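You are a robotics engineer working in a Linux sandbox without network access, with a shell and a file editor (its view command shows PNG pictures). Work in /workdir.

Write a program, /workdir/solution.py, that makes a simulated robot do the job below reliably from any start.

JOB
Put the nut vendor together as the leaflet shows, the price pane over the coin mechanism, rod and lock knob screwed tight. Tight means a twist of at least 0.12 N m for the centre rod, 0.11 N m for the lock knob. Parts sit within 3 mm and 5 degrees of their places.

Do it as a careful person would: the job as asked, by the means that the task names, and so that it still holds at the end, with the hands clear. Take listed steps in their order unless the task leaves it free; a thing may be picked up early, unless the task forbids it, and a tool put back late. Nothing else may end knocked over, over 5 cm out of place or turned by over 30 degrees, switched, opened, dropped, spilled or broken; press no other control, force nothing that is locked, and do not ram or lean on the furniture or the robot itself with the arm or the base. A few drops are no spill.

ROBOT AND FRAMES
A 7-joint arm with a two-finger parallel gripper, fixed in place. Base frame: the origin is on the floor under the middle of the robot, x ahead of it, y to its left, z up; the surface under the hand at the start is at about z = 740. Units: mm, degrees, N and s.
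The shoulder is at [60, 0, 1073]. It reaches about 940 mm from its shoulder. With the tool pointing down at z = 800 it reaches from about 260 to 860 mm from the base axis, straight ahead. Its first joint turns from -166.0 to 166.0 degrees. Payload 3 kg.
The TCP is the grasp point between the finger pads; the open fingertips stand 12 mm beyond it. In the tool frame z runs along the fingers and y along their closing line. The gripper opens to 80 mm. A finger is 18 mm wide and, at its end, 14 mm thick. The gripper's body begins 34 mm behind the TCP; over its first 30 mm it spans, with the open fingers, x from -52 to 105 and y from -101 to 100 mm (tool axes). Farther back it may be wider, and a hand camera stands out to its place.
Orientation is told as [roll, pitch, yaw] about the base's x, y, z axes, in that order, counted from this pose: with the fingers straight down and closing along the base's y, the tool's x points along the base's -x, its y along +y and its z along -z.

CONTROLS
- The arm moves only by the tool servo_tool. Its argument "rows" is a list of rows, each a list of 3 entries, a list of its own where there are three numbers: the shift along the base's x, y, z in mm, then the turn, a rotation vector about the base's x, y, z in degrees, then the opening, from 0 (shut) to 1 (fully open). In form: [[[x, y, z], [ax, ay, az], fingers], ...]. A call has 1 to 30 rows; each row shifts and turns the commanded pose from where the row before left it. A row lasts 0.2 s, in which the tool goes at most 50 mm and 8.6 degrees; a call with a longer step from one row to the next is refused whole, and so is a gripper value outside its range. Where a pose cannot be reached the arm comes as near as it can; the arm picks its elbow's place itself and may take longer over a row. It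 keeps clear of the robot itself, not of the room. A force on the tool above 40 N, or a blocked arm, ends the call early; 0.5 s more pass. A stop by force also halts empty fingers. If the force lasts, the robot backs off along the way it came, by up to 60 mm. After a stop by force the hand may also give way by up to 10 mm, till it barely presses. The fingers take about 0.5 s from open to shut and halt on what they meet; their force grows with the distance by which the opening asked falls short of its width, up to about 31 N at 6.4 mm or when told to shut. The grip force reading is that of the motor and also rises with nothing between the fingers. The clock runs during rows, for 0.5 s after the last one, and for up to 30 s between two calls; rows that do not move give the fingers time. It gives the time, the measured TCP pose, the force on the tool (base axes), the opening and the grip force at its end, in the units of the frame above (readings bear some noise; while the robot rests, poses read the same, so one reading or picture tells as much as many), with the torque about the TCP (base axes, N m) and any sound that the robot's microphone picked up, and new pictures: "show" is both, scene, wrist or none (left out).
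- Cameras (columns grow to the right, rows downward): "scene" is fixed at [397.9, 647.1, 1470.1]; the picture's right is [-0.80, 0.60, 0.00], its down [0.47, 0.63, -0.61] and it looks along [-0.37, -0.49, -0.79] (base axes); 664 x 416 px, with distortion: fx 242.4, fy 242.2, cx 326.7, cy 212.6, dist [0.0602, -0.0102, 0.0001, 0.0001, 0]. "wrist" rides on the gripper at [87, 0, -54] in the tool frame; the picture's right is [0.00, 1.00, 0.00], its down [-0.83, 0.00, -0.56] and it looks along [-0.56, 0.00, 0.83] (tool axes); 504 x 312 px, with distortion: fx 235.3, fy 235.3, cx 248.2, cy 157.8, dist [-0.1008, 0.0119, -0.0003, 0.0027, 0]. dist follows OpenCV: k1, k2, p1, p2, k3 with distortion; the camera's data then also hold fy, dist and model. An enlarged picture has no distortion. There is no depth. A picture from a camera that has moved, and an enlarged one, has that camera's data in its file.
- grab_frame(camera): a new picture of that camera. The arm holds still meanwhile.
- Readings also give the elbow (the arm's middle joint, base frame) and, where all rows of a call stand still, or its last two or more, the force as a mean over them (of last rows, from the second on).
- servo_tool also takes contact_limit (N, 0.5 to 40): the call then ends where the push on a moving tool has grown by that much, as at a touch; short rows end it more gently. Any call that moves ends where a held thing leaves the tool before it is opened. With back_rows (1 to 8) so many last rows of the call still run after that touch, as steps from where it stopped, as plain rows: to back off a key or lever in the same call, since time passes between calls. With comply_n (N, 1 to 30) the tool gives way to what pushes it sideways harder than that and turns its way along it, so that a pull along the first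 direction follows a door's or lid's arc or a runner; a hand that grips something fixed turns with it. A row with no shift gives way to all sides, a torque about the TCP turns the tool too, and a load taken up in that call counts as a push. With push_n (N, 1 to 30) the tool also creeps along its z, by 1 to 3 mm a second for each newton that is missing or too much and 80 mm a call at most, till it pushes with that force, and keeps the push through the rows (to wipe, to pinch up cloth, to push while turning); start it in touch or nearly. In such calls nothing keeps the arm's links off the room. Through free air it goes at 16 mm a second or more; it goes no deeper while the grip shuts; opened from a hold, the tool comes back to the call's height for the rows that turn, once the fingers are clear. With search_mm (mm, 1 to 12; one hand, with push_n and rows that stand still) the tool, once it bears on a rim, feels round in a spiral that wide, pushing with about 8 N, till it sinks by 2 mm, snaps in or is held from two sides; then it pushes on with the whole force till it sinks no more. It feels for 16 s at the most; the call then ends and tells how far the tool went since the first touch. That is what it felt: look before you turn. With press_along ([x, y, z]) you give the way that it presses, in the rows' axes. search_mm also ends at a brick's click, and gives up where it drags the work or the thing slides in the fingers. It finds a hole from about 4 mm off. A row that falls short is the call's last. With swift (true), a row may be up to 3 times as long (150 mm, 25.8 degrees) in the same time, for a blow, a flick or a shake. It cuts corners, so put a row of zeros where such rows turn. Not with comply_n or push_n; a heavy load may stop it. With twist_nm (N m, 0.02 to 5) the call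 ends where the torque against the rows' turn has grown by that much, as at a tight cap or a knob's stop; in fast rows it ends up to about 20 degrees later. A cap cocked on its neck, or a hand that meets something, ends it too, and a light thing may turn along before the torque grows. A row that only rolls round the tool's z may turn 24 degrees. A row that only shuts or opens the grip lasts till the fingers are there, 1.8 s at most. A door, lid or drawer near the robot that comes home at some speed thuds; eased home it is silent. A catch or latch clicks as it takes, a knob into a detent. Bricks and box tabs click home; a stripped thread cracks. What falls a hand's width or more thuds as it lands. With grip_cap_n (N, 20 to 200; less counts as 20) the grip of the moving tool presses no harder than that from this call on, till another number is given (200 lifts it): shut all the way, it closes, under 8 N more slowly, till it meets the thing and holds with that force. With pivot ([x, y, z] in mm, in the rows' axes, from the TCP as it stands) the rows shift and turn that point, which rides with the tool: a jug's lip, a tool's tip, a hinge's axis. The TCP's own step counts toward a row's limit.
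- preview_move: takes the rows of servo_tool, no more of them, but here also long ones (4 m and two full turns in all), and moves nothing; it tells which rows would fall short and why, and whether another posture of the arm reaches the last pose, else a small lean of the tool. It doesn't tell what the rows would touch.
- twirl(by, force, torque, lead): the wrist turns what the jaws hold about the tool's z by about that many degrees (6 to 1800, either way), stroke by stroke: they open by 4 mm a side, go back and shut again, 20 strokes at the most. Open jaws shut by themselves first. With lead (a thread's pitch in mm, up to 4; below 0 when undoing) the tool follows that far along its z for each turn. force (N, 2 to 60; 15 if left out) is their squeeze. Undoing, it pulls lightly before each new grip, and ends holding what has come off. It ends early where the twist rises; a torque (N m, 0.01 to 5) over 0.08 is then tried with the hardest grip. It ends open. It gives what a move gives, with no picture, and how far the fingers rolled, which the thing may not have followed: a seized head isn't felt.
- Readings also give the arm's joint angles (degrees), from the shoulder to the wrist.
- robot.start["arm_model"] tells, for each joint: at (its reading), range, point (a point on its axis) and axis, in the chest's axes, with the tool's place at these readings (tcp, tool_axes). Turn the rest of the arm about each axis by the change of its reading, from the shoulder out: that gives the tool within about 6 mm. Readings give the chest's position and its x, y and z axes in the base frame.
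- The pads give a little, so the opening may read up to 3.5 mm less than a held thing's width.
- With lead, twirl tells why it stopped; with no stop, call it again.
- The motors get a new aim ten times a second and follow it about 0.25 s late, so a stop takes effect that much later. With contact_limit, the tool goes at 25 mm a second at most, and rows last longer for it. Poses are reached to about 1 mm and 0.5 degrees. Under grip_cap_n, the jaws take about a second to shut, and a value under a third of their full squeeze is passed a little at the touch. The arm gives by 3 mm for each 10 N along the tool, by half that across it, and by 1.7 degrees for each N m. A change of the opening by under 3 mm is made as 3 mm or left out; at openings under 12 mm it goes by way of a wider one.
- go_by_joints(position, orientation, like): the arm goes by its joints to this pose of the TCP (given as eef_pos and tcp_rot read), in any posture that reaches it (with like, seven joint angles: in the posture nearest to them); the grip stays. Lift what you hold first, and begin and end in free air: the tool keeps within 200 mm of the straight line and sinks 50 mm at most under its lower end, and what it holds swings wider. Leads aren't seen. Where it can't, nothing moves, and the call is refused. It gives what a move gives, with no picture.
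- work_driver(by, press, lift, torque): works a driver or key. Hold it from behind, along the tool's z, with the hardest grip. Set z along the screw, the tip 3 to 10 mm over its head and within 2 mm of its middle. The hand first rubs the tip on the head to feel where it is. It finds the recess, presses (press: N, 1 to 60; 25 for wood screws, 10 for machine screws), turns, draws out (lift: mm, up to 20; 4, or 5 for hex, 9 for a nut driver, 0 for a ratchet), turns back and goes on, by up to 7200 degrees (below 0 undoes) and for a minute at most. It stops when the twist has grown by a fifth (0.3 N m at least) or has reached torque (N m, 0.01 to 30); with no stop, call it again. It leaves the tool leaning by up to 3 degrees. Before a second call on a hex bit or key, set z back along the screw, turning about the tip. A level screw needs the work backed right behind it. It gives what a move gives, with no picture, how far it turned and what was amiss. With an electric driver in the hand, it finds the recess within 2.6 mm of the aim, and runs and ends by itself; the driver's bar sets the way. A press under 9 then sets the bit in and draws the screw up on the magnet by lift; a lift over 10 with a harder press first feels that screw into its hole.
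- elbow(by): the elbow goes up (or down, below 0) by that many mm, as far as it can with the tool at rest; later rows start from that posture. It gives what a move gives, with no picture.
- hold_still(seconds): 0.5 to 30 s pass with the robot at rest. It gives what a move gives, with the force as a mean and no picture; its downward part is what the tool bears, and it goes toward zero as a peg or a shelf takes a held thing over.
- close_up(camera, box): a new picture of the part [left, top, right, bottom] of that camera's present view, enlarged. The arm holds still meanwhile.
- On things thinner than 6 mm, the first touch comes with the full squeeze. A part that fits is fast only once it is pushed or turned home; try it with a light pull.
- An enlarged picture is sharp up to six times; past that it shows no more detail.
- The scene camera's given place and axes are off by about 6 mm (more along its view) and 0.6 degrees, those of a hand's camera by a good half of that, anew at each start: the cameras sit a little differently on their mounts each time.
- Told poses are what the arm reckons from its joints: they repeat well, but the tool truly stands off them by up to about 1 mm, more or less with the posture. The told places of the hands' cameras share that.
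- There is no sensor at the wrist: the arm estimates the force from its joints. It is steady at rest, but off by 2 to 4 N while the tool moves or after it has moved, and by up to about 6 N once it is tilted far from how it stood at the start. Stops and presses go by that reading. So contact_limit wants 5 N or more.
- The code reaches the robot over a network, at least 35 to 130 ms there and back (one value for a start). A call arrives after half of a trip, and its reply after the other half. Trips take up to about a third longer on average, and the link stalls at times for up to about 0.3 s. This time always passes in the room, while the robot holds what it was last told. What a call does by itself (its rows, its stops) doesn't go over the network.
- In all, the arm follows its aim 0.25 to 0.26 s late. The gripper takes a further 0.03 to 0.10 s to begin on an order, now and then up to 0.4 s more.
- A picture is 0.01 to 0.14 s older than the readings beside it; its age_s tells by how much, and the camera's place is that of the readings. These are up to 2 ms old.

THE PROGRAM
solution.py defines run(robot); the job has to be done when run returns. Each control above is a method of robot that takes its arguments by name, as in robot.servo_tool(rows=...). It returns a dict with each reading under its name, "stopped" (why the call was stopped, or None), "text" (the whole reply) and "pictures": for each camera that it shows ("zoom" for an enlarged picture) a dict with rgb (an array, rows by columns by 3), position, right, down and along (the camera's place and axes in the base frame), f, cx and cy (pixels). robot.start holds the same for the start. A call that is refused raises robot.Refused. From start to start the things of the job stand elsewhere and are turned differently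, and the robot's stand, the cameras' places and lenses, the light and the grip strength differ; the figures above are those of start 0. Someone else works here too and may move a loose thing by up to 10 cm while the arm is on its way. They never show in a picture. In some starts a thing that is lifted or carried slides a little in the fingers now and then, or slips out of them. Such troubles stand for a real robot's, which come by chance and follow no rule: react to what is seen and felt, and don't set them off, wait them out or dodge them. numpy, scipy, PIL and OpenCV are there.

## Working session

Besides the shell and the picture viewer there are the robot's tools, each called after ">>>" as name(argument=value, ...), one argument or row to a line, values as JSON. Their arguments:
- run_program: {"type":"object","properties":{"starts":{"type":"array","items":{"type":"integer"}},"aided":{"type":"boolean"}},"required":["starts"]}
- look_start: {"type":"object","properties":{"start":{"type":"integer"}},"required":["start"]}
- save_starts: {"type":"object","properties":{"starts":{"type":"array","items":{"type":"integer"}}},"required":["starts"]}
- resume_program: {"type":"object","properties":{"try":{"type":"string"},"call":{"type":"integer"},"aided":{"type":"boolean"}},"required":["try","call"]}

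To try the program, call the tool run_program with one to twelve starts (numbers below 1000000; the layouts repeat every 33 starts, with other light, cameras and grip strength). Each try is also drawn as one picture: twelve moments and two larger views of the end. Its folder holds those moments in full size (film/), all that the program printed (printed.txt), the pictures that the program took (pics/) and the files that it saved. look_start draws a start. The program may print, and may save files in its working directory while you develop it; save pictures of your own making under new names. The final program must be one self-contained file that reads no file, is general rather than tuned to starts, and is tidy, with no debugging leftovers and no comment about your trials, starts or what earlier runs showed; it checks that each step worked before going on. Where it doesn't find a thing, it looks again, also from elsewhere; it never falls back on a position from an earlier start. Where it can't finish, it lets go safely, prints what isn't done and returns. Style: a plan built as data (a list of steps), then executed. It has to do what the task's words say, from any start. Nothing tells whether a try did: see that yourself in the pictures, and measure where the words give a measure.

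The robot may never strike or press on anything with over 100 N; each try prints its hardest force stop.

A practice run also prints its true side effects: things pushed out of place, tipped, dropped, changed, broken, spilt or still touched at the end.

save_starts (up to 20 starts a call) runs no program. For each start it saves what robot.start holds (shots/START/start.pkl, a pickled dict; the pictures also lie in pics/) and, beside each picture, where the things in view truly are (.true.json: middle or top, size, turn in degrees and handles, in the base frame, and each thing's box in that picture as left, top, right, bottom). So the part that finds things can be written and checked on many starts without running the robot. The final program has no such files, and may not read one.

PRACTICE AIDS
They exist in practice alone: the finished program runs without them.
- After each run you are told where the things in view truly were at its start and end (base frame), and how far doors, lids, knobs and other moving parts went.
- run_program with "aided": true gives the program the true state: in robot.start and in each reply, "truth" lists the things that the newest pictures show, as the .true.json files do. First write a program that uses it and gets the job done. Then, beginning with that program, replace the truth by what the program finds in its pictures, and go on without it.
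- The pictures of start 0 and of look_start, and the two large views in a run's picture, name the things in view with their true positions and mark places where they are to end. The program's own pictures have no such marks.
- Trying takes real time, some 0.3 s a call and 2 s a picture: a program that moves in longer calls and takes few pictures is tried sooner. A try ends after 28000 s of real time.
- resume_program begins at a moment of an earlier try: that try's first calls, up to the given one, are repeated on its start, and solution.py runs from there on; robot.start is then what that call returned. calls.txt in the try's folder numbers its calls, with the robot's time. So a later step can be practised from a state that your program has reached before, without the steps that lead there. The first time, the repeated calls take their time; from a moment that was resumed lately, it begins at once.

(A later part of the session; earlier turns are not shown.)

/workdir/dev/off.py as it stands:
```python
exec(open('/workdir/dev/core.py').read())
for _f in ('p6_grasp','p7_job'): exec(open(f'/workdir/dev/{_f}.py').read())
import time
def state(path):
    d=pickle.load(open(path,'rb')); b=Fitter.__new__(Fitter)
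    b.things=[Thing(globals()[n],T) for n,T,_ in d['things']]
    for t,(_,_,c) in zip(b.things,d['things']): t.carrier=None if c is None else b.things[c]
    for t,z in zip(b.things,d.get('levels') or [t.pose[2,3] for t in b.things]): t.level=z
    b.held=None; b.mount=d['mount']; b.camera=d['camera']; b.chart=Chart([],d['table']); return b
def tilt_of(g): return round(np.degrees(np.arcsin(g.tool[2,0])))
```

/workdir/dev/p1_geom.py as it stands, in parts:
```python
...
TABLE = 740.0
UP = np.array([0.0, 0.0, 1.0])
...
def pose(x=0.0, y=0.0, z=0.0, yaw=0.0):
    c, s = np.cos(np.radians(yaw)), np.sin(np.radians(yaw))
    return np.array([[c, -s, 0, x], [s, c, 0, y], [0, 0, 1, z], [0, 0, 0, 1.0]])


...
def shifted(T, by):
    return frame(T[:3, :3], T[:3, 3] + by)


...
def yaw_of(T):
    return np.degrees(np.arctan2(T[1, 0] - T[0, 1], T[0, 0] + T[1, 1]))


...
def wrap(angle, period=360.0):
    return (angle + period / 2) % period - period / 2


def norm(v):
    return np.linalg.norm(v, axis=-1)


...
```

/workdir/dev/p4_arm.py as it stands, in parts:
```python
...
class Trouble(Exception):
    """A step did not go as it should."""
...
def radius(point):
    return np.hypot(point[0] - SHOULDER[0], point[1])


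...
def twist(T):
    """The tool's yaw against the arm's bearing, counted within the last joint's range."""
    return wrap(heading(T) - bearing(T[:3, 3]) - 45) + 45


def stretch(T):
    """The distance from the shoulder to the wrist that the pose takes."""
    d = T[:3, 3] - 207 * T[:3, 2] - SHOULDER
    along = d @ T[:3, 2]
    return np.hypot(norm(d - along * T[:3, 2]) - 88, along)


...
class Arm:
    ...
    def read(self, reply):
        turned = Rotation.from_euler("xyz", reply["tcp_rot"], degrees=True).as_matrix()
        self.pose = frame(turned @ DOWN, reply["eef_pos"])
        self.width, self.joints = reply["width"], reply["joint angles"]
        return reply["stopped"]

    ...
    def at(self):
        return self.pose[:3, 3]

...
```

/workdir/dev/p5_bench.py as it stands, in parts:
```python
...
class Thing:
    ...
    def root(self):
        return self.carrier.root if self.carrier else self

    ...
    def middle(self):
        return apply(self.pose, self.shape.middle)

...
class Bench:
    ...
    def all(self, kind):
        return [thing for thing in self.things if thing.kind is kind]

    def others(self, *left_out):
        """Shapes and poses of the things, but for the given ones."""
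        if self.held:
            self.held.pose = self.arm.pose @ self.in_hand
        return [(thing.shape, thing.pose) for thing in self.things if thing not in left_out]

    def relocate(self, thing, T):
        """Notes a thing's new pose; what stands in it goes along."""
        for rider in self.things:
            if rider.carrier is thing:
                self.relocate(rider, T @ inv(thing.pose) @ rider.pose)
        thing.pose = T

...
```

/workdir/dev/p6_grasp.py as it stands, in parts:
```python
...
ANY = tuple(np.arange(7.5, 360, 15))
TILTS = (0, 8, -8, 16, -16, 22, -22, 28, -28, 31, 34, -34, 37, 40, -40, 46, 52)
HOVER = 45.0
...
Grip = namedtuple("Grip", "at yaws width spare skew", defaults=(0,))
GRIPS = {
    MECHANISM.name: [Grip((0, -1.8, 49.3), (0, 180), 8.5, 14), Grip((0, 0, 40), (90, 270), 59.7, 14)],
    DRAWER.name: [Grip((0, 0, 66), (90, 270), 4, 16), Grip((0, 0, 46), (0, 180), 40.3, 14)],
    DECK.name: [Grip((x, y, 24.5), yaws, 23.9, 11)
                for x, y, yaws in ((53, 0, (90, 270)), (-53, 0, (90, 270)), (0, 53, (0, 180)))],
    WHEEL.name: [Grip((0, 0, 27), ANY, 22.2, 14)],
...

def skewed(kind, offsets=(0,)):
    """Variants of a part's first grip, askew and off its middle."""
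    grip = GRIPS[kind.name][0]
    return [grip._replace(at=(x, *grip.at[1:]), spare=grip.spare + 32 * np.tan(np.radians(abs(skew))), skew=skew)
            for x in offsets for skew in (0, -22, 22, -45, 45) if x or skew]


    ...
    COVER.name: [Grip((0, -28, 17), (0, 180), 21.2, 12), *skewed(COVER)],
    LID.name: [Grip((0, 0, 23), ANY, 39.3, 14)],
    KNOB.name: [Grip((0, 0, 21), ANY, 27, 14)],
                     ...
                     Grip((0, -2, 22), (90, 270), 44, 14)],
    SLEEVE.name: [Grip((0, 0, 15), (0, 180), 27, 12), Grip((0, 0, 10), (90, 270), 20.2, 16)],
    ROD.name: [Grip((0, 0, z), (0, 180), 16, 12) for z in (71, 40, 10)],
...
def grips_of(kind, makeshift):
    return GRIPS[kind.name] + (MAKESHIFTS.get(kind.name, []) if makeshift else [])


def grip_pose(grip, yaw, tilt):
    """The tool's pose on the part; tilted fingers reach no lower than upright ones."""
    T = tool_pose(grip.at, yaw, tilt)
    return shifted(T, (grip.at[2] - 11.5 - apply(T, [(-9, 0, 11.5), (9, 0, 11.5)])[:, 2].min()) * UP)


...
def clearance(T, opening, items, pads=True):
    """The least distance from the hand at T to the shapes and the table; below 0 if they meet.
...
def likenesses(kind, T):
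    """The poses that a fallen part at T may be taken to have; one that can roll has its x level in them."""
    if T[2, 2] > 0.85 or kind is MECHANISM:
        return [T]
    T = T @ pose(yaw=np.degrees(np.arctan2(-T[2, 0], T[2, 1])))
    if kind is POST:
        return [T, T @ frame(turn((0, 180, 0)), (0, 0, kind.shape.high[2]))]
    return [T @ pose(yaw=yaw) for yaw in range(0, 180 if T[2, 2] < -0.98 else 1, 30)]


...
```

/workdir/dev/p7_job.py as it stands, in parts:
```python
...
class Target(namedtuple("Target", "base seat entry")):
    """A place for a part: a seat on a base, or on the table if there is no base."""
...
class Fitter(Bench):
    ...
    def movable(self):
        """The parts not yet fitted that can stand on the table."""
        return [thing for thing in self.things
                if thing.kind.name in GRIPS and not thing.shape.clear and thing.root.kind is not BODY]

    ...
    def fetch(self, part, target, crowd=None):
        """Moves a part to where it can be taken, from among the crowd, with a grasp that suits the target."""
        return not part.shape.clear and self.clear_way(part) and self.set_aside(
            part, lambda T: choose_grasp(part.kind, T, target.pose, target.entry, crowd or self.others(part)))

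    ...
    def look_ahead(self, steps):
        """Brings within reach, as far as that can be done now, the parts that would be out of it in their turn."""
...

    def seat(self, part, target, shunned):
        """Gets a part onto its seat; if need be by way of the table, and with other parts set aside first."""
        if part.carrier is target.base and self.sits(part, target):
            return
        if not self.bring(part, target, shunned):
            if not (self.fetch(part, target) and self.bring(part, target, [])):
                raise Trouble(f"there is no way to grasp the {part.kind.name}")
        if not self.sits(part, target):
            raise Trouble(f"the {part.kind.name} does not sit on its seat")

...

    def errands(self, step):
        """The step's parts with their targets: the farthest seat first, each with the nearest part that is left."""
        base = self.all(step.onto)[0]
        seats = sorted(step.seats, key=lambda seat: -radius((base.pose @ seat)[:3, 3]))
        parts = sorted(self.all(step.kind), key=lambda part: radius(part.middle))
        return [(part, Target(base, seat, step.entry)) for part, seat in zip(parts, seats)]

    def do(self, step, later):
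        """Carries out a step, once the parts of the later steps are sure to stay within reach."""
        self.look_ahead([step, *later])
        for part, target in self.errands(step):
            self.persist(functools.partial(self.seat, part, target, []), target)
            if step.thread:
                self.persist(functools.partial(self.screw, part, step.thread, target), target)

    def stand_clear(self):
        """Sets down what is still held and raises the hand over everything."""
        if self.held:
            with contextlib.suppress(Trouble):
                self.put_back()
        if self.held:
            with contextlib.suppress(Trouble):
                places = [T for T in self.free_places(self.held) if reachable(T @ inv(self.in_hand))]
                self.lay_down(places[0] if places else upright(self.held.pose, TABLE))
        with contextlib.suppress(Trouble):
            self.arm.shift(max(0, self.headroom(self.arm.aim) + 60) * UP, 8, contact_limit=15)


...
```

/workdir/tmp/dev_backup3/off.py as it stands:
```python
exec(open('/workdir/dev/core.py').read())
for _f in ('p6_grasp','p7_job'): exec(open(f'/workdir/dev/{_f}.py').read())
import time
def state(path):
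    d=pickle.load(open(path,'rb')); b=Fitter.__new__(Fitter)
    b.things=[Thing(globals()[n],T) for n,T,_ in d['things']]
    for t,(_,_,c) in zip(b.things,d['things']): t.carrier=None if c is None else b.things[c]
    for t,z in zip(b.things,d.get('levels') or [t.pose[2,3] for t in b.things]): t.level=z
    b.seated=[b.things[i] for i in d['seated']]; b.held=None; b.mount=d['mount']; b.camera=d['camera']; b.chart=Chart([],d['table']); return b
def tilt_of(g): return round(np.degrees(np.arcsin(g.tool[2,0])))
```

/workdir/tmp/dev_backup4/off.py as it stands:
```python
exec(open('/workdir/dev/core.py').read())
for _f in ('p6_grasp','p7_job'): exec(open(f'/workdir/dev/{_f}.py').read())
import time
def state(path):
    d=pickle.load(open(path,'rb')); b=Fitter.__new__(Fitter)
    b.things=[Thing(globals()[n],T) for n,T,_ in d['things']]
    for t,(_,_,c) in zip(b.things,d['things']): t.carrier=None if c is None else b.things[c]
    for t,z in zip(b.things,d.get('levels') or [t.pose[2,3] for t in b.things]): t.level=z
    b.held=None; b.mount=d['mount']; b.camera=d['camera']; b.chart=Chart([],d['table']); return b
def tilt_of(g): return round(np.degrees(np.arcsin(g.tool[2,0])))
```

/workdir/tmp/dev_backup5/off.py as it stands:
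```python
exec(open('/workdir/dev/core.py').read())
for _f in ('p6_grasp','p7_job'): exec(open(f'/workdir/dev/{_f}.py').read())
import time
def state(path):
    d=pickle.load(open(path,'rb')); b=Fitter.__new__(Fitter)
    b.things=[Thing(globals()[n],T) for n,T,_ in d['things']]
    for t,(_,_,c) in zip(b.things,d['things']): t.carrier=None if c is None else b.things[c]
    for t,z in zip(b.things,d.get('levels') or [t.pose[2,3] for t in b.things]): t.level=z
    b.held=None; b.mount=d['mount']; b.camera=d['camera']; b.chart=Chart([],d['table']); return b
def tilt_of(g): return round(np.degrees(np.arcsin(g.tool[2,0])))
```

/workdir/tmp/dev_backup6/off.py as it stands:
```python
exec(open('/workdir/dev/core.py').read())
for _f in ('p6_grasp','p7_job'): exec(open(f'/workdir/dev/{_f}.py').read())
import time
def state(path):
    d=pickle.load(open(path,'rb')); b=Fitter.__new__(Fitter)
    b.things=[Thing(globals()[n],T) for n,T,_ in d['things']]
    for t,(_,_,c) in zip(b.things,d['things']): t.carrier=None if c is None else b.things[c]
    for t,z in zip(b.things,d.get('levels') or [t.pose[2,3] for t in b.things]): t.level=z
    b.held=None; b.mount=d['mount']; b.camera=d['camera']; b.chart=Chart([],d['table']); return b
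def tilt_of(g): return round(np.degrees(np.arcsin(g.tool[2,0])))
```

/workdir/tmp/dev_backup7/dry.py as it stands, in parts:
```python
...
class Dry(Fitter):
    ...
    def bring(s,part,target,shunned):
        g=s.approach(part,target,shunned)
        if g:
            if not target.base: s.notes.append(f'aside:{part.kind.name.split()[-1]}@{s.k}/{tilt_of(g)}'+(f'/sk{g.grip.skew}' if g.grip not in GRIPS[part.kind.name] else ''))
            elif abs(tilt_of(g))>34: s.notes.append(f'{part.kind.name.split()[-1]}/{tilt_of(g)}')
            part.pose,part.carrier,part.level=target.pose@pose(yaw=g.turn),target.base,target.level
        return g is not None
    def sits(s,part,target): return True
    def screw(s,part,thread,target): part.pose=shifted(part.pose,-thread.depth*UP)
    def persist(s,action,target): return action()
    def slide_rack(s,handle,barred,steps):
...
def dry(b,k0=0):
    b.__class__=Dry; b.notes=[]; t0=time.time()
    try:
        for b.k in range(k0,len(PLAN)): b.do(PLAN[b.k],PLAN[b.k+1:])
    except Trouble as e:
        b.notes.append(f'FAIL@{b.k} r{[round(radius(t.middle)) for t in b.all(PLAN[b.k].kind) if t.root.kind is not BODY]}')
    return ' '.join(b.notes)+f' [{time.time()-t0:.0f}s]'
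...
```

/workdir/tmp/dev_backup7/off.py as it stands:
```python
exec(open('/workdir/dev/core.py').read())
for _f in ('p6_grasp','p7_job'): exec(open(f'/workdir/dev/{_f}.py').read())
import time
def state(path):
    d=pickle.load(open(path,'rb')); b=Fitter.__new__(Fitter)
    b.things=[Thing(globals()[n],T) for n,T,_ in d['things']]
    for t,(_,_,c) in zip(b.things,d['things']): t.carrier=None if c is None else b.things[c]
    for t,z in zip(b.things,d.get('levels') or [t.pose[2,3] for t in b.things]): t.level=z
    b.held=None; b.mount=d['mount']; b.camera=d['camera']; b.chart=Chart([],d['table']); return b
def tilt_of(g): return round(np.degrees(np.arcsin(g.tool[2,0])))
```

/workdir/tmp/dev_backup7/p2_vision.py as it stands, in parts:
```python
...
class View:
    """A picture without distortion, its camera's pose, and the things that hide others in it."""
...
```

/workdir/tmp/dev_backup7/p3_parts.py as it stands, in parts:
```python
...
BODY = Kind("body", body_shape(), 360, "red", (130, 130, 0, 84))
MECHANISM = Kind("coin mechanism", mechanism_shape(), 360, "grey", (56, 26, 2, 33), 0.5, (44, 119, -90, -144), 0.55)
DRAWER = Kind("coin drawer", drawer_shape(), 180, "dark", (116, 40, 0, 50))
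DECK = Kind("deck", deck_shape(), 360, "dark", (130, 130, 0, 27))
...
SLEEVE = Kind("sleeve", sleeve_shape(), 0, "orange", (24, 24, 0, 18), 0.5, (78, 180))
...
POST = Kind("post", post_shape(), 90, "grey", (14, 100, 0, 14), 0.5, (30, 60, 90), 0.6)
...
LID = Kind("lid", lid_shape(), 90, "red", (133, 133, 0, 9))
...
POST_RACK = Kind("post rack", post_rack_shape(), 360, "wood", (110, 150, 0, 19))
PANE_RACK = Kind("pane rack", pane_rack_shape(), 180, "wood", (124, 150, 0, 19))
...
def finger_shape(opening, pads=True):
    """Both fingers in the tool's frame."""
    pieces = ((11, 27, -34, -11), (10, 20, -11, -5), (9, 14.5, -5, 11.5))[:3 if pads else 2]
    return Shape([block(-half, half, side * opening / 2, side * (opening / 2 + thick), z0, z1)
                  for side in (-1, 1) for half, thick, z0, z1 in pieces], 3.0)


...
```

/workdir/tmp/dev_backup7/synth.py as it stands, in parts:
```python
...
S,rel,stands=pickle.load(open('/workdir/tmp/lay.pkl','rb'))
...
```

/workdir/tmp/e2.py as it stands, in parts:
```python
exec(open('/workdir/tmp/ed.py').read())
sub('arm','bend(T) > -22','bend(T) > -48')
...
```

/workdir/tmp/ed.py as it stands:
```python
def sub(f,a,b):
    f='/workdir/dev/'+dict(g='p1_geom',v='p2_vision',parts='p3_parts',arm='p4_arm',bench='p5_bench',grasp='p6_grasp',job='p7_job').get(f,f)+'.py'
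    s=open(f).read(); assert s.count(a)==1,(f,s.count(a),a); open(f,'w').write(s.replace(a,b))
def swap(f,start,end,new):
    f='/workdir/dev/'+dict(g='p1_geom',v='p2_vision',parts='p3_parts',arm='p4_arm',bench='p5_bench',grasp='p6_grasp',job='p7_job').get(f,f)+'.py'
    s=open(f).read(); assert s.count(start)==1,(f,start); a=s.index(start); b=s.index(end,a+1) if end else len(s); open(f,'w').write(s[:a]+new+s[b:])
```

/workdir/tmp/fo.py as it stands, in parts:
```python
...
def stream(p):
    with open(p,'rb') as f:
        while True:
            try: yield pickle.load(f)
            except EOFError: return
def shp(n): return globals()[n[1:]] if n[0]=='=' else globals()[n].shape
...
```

>>> run_program(
  starts=[20,21,22,23,24,25],
  aided=false,
)

```text
start 20: the program ran to its end; ended at 1173 s after 538 calls; force stops 0; side effects: none; picture: runs/045_start20/film.png
truly, at the start (base frame, mm): coin drawer middle [815.0, -69.0, 775.0], turned 69.0 degrees; coin mechanism middle [588.0, 182.0, 762.0], turned -54.0 degrees; hopper deck middle [706.0, 461.0, 761.0], turned -51.0 degrees; portion wheel middle [483.0, 602.0, 752.0], turned 46.0 degrees; portion sleeve middle [72.0, 639.0, 750.0], turned 18.0 degrees; portion sleeve middle [152.0, 613.0, 750.0], turned -161.0 degrees; portion sleeve middle [260.0, 482.0, 750.0], turned -6.0 degrees; chute cover middle [483.0, 239.0, 750.0], turned -12.0 degrees; corner post middle [825.0, 166.0, 800.0], turned -41.0 degrees; corner post middle [867.0, 129.0, 800.0], turned -41.0 degrees; corner post middle [858.0, 204.0, 800.0], turned -41.0 degrees; corner post middle [900.0, 167.0, 800.0], turned -41.0 degrees; clear pane middle [795.0, 318.0, 791.0], turned -42.0 degrees; clear pane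 middle [771.0, 292.0, 791.0], turned -42.0 degrees; clear pane middle [747.0, 265.0, 791.0], turned -42.0 degrees; price pane middle [723.0, 239.0, 791.0], turned -42.0 degrees
truly, at the end (base frame, mm): coin mechanism middle [521.0, 323.0, 802.0], turned -45.0 degrees; hopper deck middle [565.0, 368.0, 839.0], turned -45.0 degrees; portion wheel middle [565.0, 368.0, 841.0], turned 76.0 degrees; portion sleeve middle [540.0, 375.0, 840.0], turned -62.0 degrees; corner post middle [565.0, 445.0, 884.0], turned -135.0 degrees; corner post middle [566.0, 290.0, 884.0], turned -45.0 degrees; corner post middle [488.0, 367.0, 884.0], turned -45.0 degrees; clear pane middle [527.0, 407.0, 891.0], turned 45.0 degrees; price pane middle [527.0, 329.0, 891.0], turned 135.0 degrees; vendor lid middle [565.0, 368.0, 943.0], turned -45.0 degrees; lock knob middle [566.0, 368.0, 964.0], turned -85.0 degrees; vendor body middle [560.0, 363.0, 804.0], turned -45.0 degrees; pane block middle [758.0, 277.0, 750.0], turned -42.0 degrees
The nut vendor is put together; the rod and the lock knob are screwed tight.

start 21: the program ran to its end; ended at 1582 s after 642 calls; force stops 0; side effects: none; picture: runs/045_start21/film.png
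truly, at the start (base frame, mm): coin drawer middle [597.0, 5.0, 775.0], turned -84.0 degrees; coin mechanism middle [735.0, 351.0, 762.0], turned 163.0 degrees; hopper deck middle [355.0, 495.0, 761.0], turned -40.0 degrees; portion wheel middle [359.0, 202.0, 752.0], turned -88.0 degrees; portion sleeve middle [108.0, 635.0, 750.0], turned 6.0 degrees; portion sleeve middle [61.0, 548.0, 750.0], turned 131.0 degrees; portion sleeve middle [463.0, 573.0, 750.0], turned -174.0 degrees; chute cover middle [158.0, 399.0, 750.0], turned -121.0 degrees; corner post middle [755.0, 136.0, 800.0], turned -9.0 degrees; corner post middle [810.0, 128.0, 800.0], turned -9.0 degrees; corner post middle [762.0, 186.0, 800.0], turned -9.0 degrees; corner post middle [818.0, 177.0, 800.0], turned -9.0 degrees; clear pane middle [630.0, 279.0, 791.0], turned -46.0 degrees; clear pane middle [604.0, 254.0, 791.0], turned -46.0 degrees; clear pane middle [578.0, 229.0, 791.0], turned -46.0 degrees; price pane middle [552.0, 203.0, 791.0], turned -46.0 degrees
truly, at the end (base frame, mm): coin mechanism middle [415.0, 288.0, 802.0], turned -45.0 degrees; hopper deck middle [460.0, 333.0, 839.0], turned -45.0 degrees; corner post middle [537.0, 333.0, 884.0], turned 45.0 degrees; corner post middle [460.0, 256.0, 884.0], turned 44.0 degrees; corner post middle [460.0, 410.0, 884.0], turned 45.0 degrees; corner post middle [382.0, 333.0, 884.0], turned 45.0 degrees; clear pane middle [421.0, 371.0, 891.0], turned -135.0 degrees; clear pane middle [499.0, 371.0, 891.0], turned -45.0 degrees; vendor lid middle [459.0, 332.0, 943.0], turned 45.0 degrees; lock knob middle [460.0, 332.0, 964.0], turned -109.0 degrees; vendor body middle [454.0, 327.0, 804.0], turned -45.0 degrees; pane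 block middle [590.0, 240.0, 750.0], turned -46.0 degrees
The nut vendor is put together; the rod and the lock knob are screwed tight.

start 22: the program ran to its end; ended at 1523 s after 658 calls; force stops 0; side effects: none; picture: runs/045_start22/film.png
truly, at the start (base frame, mm): coin drawer middle [554.0, 49.0, 775.0], turned -80.0 degrees; coin mechanism middle [604.0, -53.0, 762.0], turned -120.0 degrees; hopper deck middle [462.0, 415.0, 761.0], turned -132.0 degrees; portion wheel middle [409.0, 148.0, 752.0], turned -79.0 degrees; portion sleeve middle [273.0, 360.0, 750.0], turned 105.0 degrees; portion sleeve middle [290.0, 271.0, 750.0], turned -27.0 degrees; portion sleeve middle [92.0, 551.0, 750.0], turned -79.0 degrees; chute cover middle [376.0, 306.0, 750.0], turned 10.0 degrees; corner post middle [863.0, 78.0, 800.0], turned -43.0 degrees; corner post middle [904.0, 40.0, 800.0], turned -43.0 degrees; corner post middle [897.0, 114.0, 800.0], turned -43.0 degrees; corner post middle [938.0, 76.0, 800.0], turned -43.0 degrees; clear pane middle [740.0, 210.0, 791.0], turned -41.0 degrees; clear pane middle [717.0, 183.0, 791.0], turned -41.0 degrees; clear pane middle [693.0, 156.0, 791.0], turned -41.0 degrees; price pane middle [669.0, 129.0, 791.0], turned -41.0 degrees
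truly, at the end (base frame, mm): coin mechanism middle [486.0, 217.0, 802.0], turned -45.0 degrees; hopper deck middle [531.0, 262.0, 839.0], turned -45.0 degrees; portion wheel middle [531.0, 262.0, 841.0], turned -46.0 degrees; chute cover middle [516.0, 249.0, 863.0], turned -45.0 degrees; corner post middle [531.0, 339.0, 884.0], turned -135.0 degrees; corner post middle [454.0, 262.0, 884.0], turned -45.0 degrees; clear pane middle [493.0, 301.0, 891.0], turned 45.0 degrees; vendor lid middle [531.0, 261.0, 943.0], turned 135.0 degrees; lock knob middle [530.0, 262.0, 964.0], turned 158.0 degrees; vendor body middle [525.0, 256.0, 804.0], turned -45.0 degrees; pane block middle [703.0, 168.0, 750.0], turned -41.0 degrees
The nut vendor is put together; the rod and the lock knob are screwed tight.

start 23: the program ran to its end; ended at 1190 s after 543 calls; force stops 0; side effects: none; picture: runs/045_start23/film.png
truly, at the start (base frame, mm): coin drawer middle [483.0, 73.0, 775.0], turned 35.0 degrees; coin mechanism middle [668.0, -84.0, 762.0], turned -129.0 degrees; hopper deck middle [499.0, 476.0, 761.0], turned 155.0 degrees; portion wheel middle [597.0, 344.0, 752.0], turned -2.0 degrees; portion sleeve middle [122.0, 366.0, 750.0], turned 90.0 degrees; portion sleeve middle [-7.0, 554.0, 750.0], turned -54.0 degrees; portion sleeve middle [304.0, 648.0, 750.0], turned 144.0 degrees; chute cover middle [299.0, 313.0, 750.0], turned 169.0 degrees; corner post middle [753.0, 98.0, 800.0], turned -53.0 degrees; corner post middle [786.0, 53.0, 800.0], turned -53.0 degrees; corner post middle [793.0, 128.0, 800.0], turned -53.0 degrees; corner post middle [826.0, 83.0, 800.0], turned -53.0 degrees; clear pane middle [675.0, 201.0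, 791.0], turned -50.0 degrees; clear pane middle [648.0, 178.0, 791.0], turned -50.0 degrees; clear pane middle [620.0, 155.0, 791.0], turned -50.0 degrees; price pane middle [592.0, 132.0, 791.0], turned -50.0 degrees
truly, at the end (base frame, mm): coin mechanism middle [415.0, 217.0, 802.0], turned -45.0 degrees; hopper deck middle [459.0, 261.0, 839.0], turned -45.0 degrees; portion wheel middle [459.0, 261.0, 841.0], turned -45.0 degrees; portion sleeve middle [434.0, 268.0, 840.0], turned 50.0 degrees; chute cover middle [445.0, 248.0, 863.0], turned -46.0 degrees; corner post middle [460.0, 338.0, 884.0], turned -45.0 degrees; corner post middle [459.0, 184.0, 884.0], turned -45.0 degrees; corner post middle [382.0, 261.0, 884.0], turned -45.0 degrees; clear pane middle [421.0, 299.0, 891.0], turned 45.0 degrees; vendor lid middle [460.0, 262.0, 943.0], turned -45.0 degrees; lock knob middle [460.0, 262.0, 964.0], turned -160.0 degrees; vendor body middle [454.0, 256.0, 804.0], turned -45.0 degrees; pane block middle [632.0, 165.0, 750.0], turned -50.0 degrees
The nut vendor is put together; the rod and the lock knob are screwed tight.

start 24: the program ran to its end; ended at 719 s after 338 calls; force stops 0; side effects: none; picture: runs/045_start24/film.png
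truly, at the start (base frame, mm): coin drawer middle [581.0, 116.0, 775.0], turned -112.0 degrees; coin mechanism middle [820.0, -49.0, 762.0], turned 49.0 degrees; hopper deck middle [519.0, 538.0, 761.0], turned 58.0 degrees; portion wheel middle [406.0, 436.0, 752.0], turned 99.0 degrees; portion sleeve middle [168.0, 569.0, 750.0], turned 155.0 degrees; portion sleeve middle [284.0, 375.0, 750.0], turned -140.0 degrees; portion sleeve middle [234.0, 502.0, 750.0], turned 46.0 degrees; chute cover middle [409.0, 225.0, 750.0], turned -33.0 degrees; corner post middle [871.0, 156.0, 800.0], turned -50.0 degrees; corner post middle [907.0, 113.0, 800.0], turned -50.0 degrees; corner post middle [909.0, 188.0, 800.0], turned -50.0 degrees; corner post middle [945.0, 146.0, 800.0], turned -50.0 degrees; clear pane middle [778.0, 295.0, 791.0], turned -18.0 degrees; clear pane middle [766.0, 261.0, 791.0], turned -18.0 degrees; clear pane middle [755.0, 226.0, 791.0], turned -18.0 degrees; price pane middle [744.0, 192.0, 791.0], turned -18.0 degrees
truly, at the end (base frame, mm): coin mechanism middle [521.0, 252.0, 802.0], turned -45.0 degrees; hopper deck middle [566.0, 298.0, 840.0], turned -45.0 degrees; portion wheel middle [566.0, 297.0, 841.0], turned 77.0 degrees; portion sleeve middle [541.0, 303.0, 841.0], turned 75.0 degrees; portion sleeve middle [584.0, 317.0, 841.0], turned -159.0 degrees; portion sleeve middle [574.0, 272.0, 841.0], turned 101.0 degrees; chute cover middle [552.0, 284.0, 863.0], turned -46.0 degrees; corner post middle [643.0, 297.0, 884.0], turned -46.0 degrees; corner post middle [566.0, 375.0, 884.0], turned -45.0 degrees; corner post middle [565.0, 221.0, 884.0], turned -45.0 degrees; corner post middle [945.0, 146.0, 800.0], turned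 -50.0 degrees; clear pane middle [778.0, 295.0, 791.0], turned -18.0 degrees; clear pane middle [766.0, 261.0, 791.0], turned -18.0 degrees; clear pane middle [755.0, 226.0, 791.0], turned -18.0 degrees; price pane middle [744.0, 192.0, 791.0], turned -18.0 degrees; vendor lid middle [342.0, 640.0, 751.0], turned -20.0 degrees
Stopped: there is no way to grasp the post.
Not done: post, price pane, clear pane, lid, lock knob

start 25: the program ran to its end; ended at 868 s after 442 calls; force stops 0; side effects: none; picture: runs/045_start25/film.png
truly, at the start (base frame, mm): coin drawer middle [505.0, 20.0, 775.0], turned 28.0 degrees; coin mechanism middle [834.0, 334.0, 762.0], turned 106.0 degrees; hopper deck middle [317.0, 444.0, 761.0], turned 33.0 degrees; portion wheel middle [219.0, 327.0, 752.0], turned -166.0 degrees; portion sleeve middle [127.0, 463.0, 750.0], turned 70.0 degrees; portion sleeve middle [404.0, 533.0, 750.0], turned 67.0 degrees; portion sleeve middle [250.0, 580.0, 750.0], turned -131.0 degrees; chute cover middle [276.0, 231.0, 750.0], turned -51.0 degrees; corner post middle [693.0, 13.0, 800.0], turned -64.0 degrees; corner post middle [717.0, -37.0, 800.0], turned -64.0 degrees; corner post middle [738.0, 35.0, 800.0], turned -64.0 degrees; corner post middle [762.0, -16.0, 800.0], turned -64.0 degrees; clear pane middle [638.0, 197.0, 791.0], turned -48.0 degrees; clear pane middle [611.0, 174.0, 791.0], turned -48.0 degrees; clear pane middle [585.0, 150.0, 791.0], turned -48.0 degrees; price pane middle [558.0, 126.0, 791.0], turned -48.0 degrees
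truly, at the end (base frame, mm): coin mechanism middle [380.0, 252.0, 802.0], turned -45.0 degrees; hopper deck middle [425.0, 297.0, 840.0], turned -45.0 degrees; portion wheel middle [425.0, 297.0, 841.0], turned -165.0 degrees; portion sleeve middle [443.0, 315.0, 841.0], turned 20.0 degrees; portion sleeve middle [400.0, 303.0, 841.0], turned 27.0 degrees; portion sleeve middle [431.0, 272.0, 841.0], turned -166.0 degrees; chute cover middle [411.0, 284.0, 863.0], turned -45.0 degrees; corner post middle [502.0, 297.0, 884.0], turned -45.0 degrees; corner post middle [425.0, 374.0, 884.0], turned -45.0 degrees; corner post middle [425.0, 220.0, 884.0], turned -45.0 degrees; corner post middle [348.0, 297.0, 884.0], turned -45.0 degrees; clear pane middle [639.0, 197.0, 791.0], turned -48.0 degrees; clear pane middle [612.0, 173.0, 791.0], turned -48.0 degrees; clear pane middle [544.0, 259.0, 752.0], turned 44.0 degrees; price pane middle [387.0, 258.0, 891.0], turned 135.0 degrees; vendor lid middle [176.0, 665.0, 751.0], turned 144.0 degrees
Stopped: a clear pane has fallen.
Not done: clear pane, lid, lock knob
```

```bash
cd /workdir; cat dev/synth.py | cut -c1-220; cat > tmp/r1.py <<'E'
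exec(open('/workdir/dev/off.py').read())
P=pose(945,146,TABLE+5,-50); g=GRIPS['post'][0]
for z in (107,85,60):
  for yaw in g.yaws:
    out=[]
    for tilt in (-80,-70,-60,-52,-40,40,46,52,58,64,70,80):
        T=P@grip_pose(g._replace(at=(0,0,z)),yaw,tilt)
        if stretch(T)<730: out.append(f'{tilt}:{stretch(T):.0f}/{clearance(T,26,[]):.0f}/{clearance(T,26,[(POST.shape,P)],pads=False):.0f}')
    if out: print(z,yaw,round(twist(T)),' '.join(out))
b=state('runs/044_start4/state0.pkl'); m=b.all(MECHANISM)[0]; m.pose=pose(961,32,TABLE,-43); print(m.middle)
for gr in grips_of(MECHANISM,True):
  for yaw in gr.yaws:
    out=[]
    for tilt in (-52,-40,-34,34,40,46,52,58,64):
        T=m.pose@grip_pose(gr,yaw+gr.skew,tilt)
        if stretch(T)<720: out.append(f'{tilt}:{stretch(T):.0f}/{clearance(T,gr.width+gr.spare,[]):.0f}/{clearance(T,gr.width+gr.spare,[(m.shape,m.pose)],pads=False):.0f}/{clearance(T,gr.width+gr.spare,b.others(m,*b.movable())):.0f}')
    if out and gr.at[0]==0: print(gr.at,gr.skew,yaw,round(twist(T)),' '.join(out))
E
OMP_NUM_THREADS=1 python3 tmp/r1.py; grep -h "stretched" runs/0[34]*/arm.txt | head -5 | cut -c1-260
```

```text
# synthetic layouts that mimic the known ones
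exec(open('/workdir/dev/off.py').read())
S,rel,stands=pickle.load(open('/workdir/tmp/lay.pkl','rb'))
def hull(t): return cv2.convexHull(np.float32(np.vstack([apply(t.pose,p.corners)[:,:2] for p in t.shape.prisms if not p.cut])))
def gap(a,b):
    def d(A,B):
        A=A[:,0]; P=np.vstack([np.linspace(p,q,8) for p,q in zip(A,np.roll(A,-1,0))])
        return -max(cv2.pointPolygonTest(B,(float(x),float(y)),True) for x,y in P)
    A,B=hull(a),hull(b); return min(d(A,B),d(B,A))
BOX={'lid':(-465,-235,-20,125),'deck':(-260,15,30,175),'post rack':(332,402,-58,180),'pane rack':(155,222,-20,170),'coin drawer':(15,535,-185,290),'coin mechanism':(15,535,-190,290),
     'lock knob':(15,535,-190,290),'wheel':(-300,170,-192,180),'chute cover':(-515,45,-190,150),'sleeve':(-520,0,-192,200)}
def synth(seed):
    rng=np.random.default_rng(seed)
    while True:
        k=rng.choice(list(S)); b=state(S[k]); B=b.all(BODY)[0].pose; placed=b.all(BODY)+b.all(LEAFLET); ok=True
        for kind in (PANE_RACK,POST_RACK,DECK,LID,DRAWER,WHEEL,MECHANISM,COVER,SLEEVE,KNOB):
            for t in b.all(kind):
                for _ in range(300):
                    x0,x1,y0,y1=BOX[kind.name]; yaw=rng.uniform(-180,180)
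                    if kind is POST_RACK: yaw=rng.uniform(-35,25)
                    if kind is PANE_RACK: yaw=rng.uniform(-30,30)+180*(abs(yaw_of(inv(B)@t.pose))>90)
                    b.relocate(t,B@pose(rng.uniform(x0,x1),rng.uniform(y0,y1),0,yaw))
                    if all(250<radius(u.middle)<882 for u in b.things if u.root is t) and all(gap(t,u)>(30 if u.kind is LEAFLET else 26) for u in placed): break
                else: ok=False
                placed.append(t)
        if ok: return b
if __name__=='__main__' and len(sys.argv)==1:
    G={}
    for k,p in S.items():
        b=state(p); L=[t for t in b.things if not t.carrier]
        for t in L:
            for u in L:
                if u is not t: G.setdefault((t.kind.name,u.kind is LEAFLET),[]).append(gap(t,u))
    for n,g in G.items(): print(n,np.sort(g)[:5].round())
    print([round(wrap(y,180)) for _,_,_,y,_ in rel['pane rack']])
107 90 31 -80:701/14/6 -70:701/26/6 -60:702/41/6 -52:706/55/6 -40:718/76/6
107 270 211 40:718/100/6 46:711/100/6 52:706/95/6 58:703/88/6 64:701/82/6 70:701/76/6 80:701/66/6
85 90 31 -80:707/-8/-8 -70:706/4/4 -60:707/19/6 -52:711/33/6 -40:721/54/6
85 270 211 40:721/78/6 46:715/78/6 52:711/73/6 58:708/66/6 64:707/60/6 70:706/54/6 80:707/44/6
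60 90 31 -80:714/-33/-33 -70:713/-21/-21 -60:714/-6/-6 -52:716/8/-1 -40:726/29/-4
60 270 211 40:726/54/-2 46:720/54/0 52:716/48/3 58:714/41/6 64:713/35/6 70:713/29/6 80:714/19/6
[960.35  31.31 762.  ]
(0, -1.8, 49.3) 22 0 -23 -52:720/-8/-8/-14
(0, -1.8, 49.3) 22 180 157 52:720/32/9/-14 58:719/25/7/-17 64:719/19/6/-14
(0, -1.8, 49.3) 45 0 0 -52:718/-8/-8/-13
(0, -1.8, 49.3) 45 180 180 46:719/38/9/-8 52:718/32/9/-13
72 141.8 g/unwind servo_tool 13 at[648.0, 142.6, 1037.0] rot[-0.4, 48.9, 2.3] q[10, 62, 0, 28, 9, 139, 12] F[-0.4, 1.1, -0.2] M[-0.42, -0.05, -0.26] w26.6 out of reach, approached as far as the arm can: row 8 (row 8: the arm is stretched; short by 40.0 mm and 
```

```bash
cd /workdir; cat > tmp/r2.py <<'E'
exec(open('/workdir/dev/off.py').read())
b=state('runs/044_start4/state0.pkl'); m=b.all(MECHANISM)[0]; m.pose=pose(961,32,TABLE,-43)
for t in b.things:
    if not t.carrier and norm(t.middle-m.middle)<450: print(t.kind.name,t.pose[:2,3].round(),round(yaw_of(t.pose)))
for gr in grips_of(MECHANISM,True):
  for yaw in gr.yaws:
    for tilt in (-52,-40,-34,28,34,40,46,52,58,64):
        T=m.pose@grip_pose(gr,yaw+gr.skew,tilt); o=gr.width+gr.spare
        if stretch(T)<714 and clearance(T,o,[])>0: print(gr.at,gr.skew,yaw,tilt,'tw',round(twist(T)),'st',round(stretch(T)),round(stretch(shifted(T,45*UP))),{t.kind.name:round(clearance(T,o,[(t.shape,t.pose)])) for t in b.things if t is not m and clearance(T,o,[(t.shape,t.pose)])<1})
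E
OMP_NUM_THREADS=1 python3 tmp/r2.py; ls runs/044_start4/film
```

```text
body [566. 155.] -45
post rack [845. -77.] -24
pane rack [701.  70.] 132
coin drawer [ 641. -119.] 74
coin mechanism [961.  32.] -43
lock knob [ 735. -149.] 50
(-16, -1.8, 49.3) 22 180 46 tw 156 st 712 702 {'post': -9, 'clear pane': -7}
(-16, -1.8, 49.3) 22 180 52 tw 156 st 709 698 {'post': -9, 'pane rack': 1, 'price pane': 0, 'clear pane': -13}
(-16, -1.8, 49.3) 22 180 58 tw 156 st 708 696 {'body': -1, 'post': -8, 'pane rack': -5, 'price pane': -6, 'clear pane': -16}
(-16, -1.8, 49.3) 22 180 64 tw 156 st 708 695 {'post': -5, 'pane rack': -8, 'price pane': -12, 'clear pane': -13}
(-16, -1.8, 49.3) 45 0 -40 tw -1 st 711 701 {'post': -18, 'clear pane': -2}
(-16, -1.8, 49.3) 45 180 40 tw 179 st 711 701 {'post': -18, 'clear pane': -2}
(-16, -1.8, 49.3) 45 180 46 tw 179 st 708 697 {'post': -18, 'price pane': 0, 'clear pane': -8}
(-16, -1.8, 49.3) 45 180 52 tw 179 st 708 695 {'post': -18, 'price pane': -4, 'clear pane': -14}
(-16, -1.8, 49.3) 45 180 58 tw 179 st 711 697 {'body': 0, 'post': -18, 'pane rack': -1, 'price pane': -5, 'clear pane': -17}
00_0s.png
01_12s.png
02_30s.png
03_42s.png
04_53s.png
05_78s.png
06_89s.png
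07_115s.png
08_128s.png
09_143s.png
10_200s.png
11_223s.png
```

```bash
cd /workdir; cat > tmp/e3.py <<'E'
exec(open('/workdir/tmp/ed.py').read())
sub('grasp','40, -40, 46, 52)','40, -40, 46, -46, 52, -52, -60)')
sub('grasp','def skewed(kind, offsets=(0,)):','def skewed(kind, offsets=(0,), skews=(-22, 22, -45, 45)):')
sub('grasp','for skew in (0, -22, 22, -45, 45) if','for skew in (0, *skews) if')
sub('grasp','''    LID.name: [Grip((0, 0, 23), ANY''','''    POST.name: skewed(POST, skews=(-11, 11)),
    LID.name: [Grip((0, 0, 23), ANY''')
sub('grasp','''    SLEEVE.name: [Grip((0, 0, 15), (0, 180), 27, 12)''','''    DRAWER.name: [Grip((0, 0, 61), (0, 180), 4, 16)],
    SLEEVE.name: [Grip((0, 0, 15), (0, 180), 27, 12)''')
sub('grasp','or kind is MECHANISM:','or kind.period > 90:')
sub('parts','"dark", (116, 40, 0, 50))','"dark", (116, 40, 0, 50), 0.5, (90,))')
swap('job','    def seat(self, part, target, shunned):','    def persist(','''    def seat(self, part, target, steps, shunned):
        """Gets a part onto its seat; if need be by way of the table, and with other things moved aside first."""
        if part.carrier is target.base and self.sits(part, target):
            return
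        if not self.bring(part, target, shunned):
            self.look_ahead(steps)
            if not (self.bring(part, target, []) or self.fetch(part, target) and self.bring(part, target, [])):
                raise Trouble(f"there is no way to grasp the {part.kind.name}")
        if not self.sits(part, target):
            raise Trouble(f"the {part.kind.name} does not sit on its seat")

''')
swap('job','    def errands(self, step):','    def stand_clear(','''    def errands(self, step):
        """The step's loose parts with their targets: the farthest seat first, each with the nearest part left."""
        base = self.all(step.onto)[0]
        parts = [part for part in self.all(step.kind) if part.root.kind is not BODY]
        parts.sort(key=lambda part: -radius(part.middle))
        seats = sorted(step.seats, key=lambda seat: radius((base.pose @ seat)[:3, 3]))
        return [(part, Target(base, seat, step.entry)) for part, seat in zip(parts, seats)][::-1]

    def do(self, step, later):
        """Carries out a step, once the parts of the later steps are sure to stay within reach."""
        self.look_ahead([step, *later])
        for part, target in self.errands(step):
            self.persist(functools.partial(self.seat, part, target, [step, *later], []), target)
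            if step.thread:
                self.persist(functools.partial(self.screw, part, step.thread, target), target)

''')
E
python3 tmp/e3.py; cat > tmp/r3.py <<'E'
exec(open('/workdir/dev/dry.py').read().split("if __name__=='__main__':\n    for a")[0])
b=state('runs/044_start4/state0.pkl'); b.all(MECHANISM)[0].pose=pose(961,32,TABLE,-43); print('4 moved',dry(b),flush=True)
b=state(S[10]); r=b.all(POST_RACK)[0]
for yaw in (-50,130):
    T=pose(908,150.7,TABLE,yaw)@pose(0,-25)
    if yaw==-50: b.relocate(r,T)
print([t.middle.round() for t in b.all(POST)])
p=b.all(PANE_RACK)[0]; b.relocate(p,pose(761,243.5,TABLE,-18+180*(abs(wrap(yaw_of(p.pose)+18))>90))); p.first=p.pose
print('24',dry(b),flush=True)
E
OMP_NUM_THREADS=1 python3 tmp/r3.py; cat > tmp/pv.py <<'E'
exec(open('/workdir/tmp/fo.py').read().split("def surveys")[0])
def drops(run):
    L={r['n']:r for r in stream(f'/workdir/runs/{run}/log.pkl')}
    for d in stream(f'/workdir/runs/{run}/drops.pkl'):
        d['V']=[View(L[n]['pic'],L[n]['mount'],[(finger_shape(round(L[n]['w'])),L[n]['T'])]) for n in d['views']]; d['run']=run
        d['O']=[(shp(n),T) for n,T in d['others']]; yield d
def all_drops(): return [d for s in (0,1,2,9,12,13,17,18) for d in drops(f'044_start{s}')]
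if __name__=='__main__' and len(sys.argv)==1:
    D=[d for d in all_drops() if d['new']['tilt']>20]; print([(d['run'][9:],d['j'],d['new']['tilt']) for d in D])
    cv2.imwrite('/workdir/tmp/m.png',np.vstack([np.hstack([cv2.resize(v.rgb[:,:,::-1],None,fx=.62,fy=.62,interpolation=cv2.INTER_AREA) for v in (d['V'][0],*d['V'][2:])]) for d in [D[k] for k in (1,2,4,5,9)]]))
E
OMP_NUM_THREADS=1 python3 tmp/pv.py
```

```text
4 moved FAIL@0 r[901] [8s]
[array([871., 156., 800.]), array([909., 188., 800.]), array([907., 113., 800.]), array([945., 145., 800.])]
24 post/-46 [16s]
[('0', 2, 27), ('0', 3, 82), ('1', 3, 90), ('2', 0, 26), ('9', 3, 78), ('12', 3, 90), ('13', 2, 27), ('13', 3, 90), ('17', 3, 90), ('18', 0, 106), ('18', 3, 90)]
```

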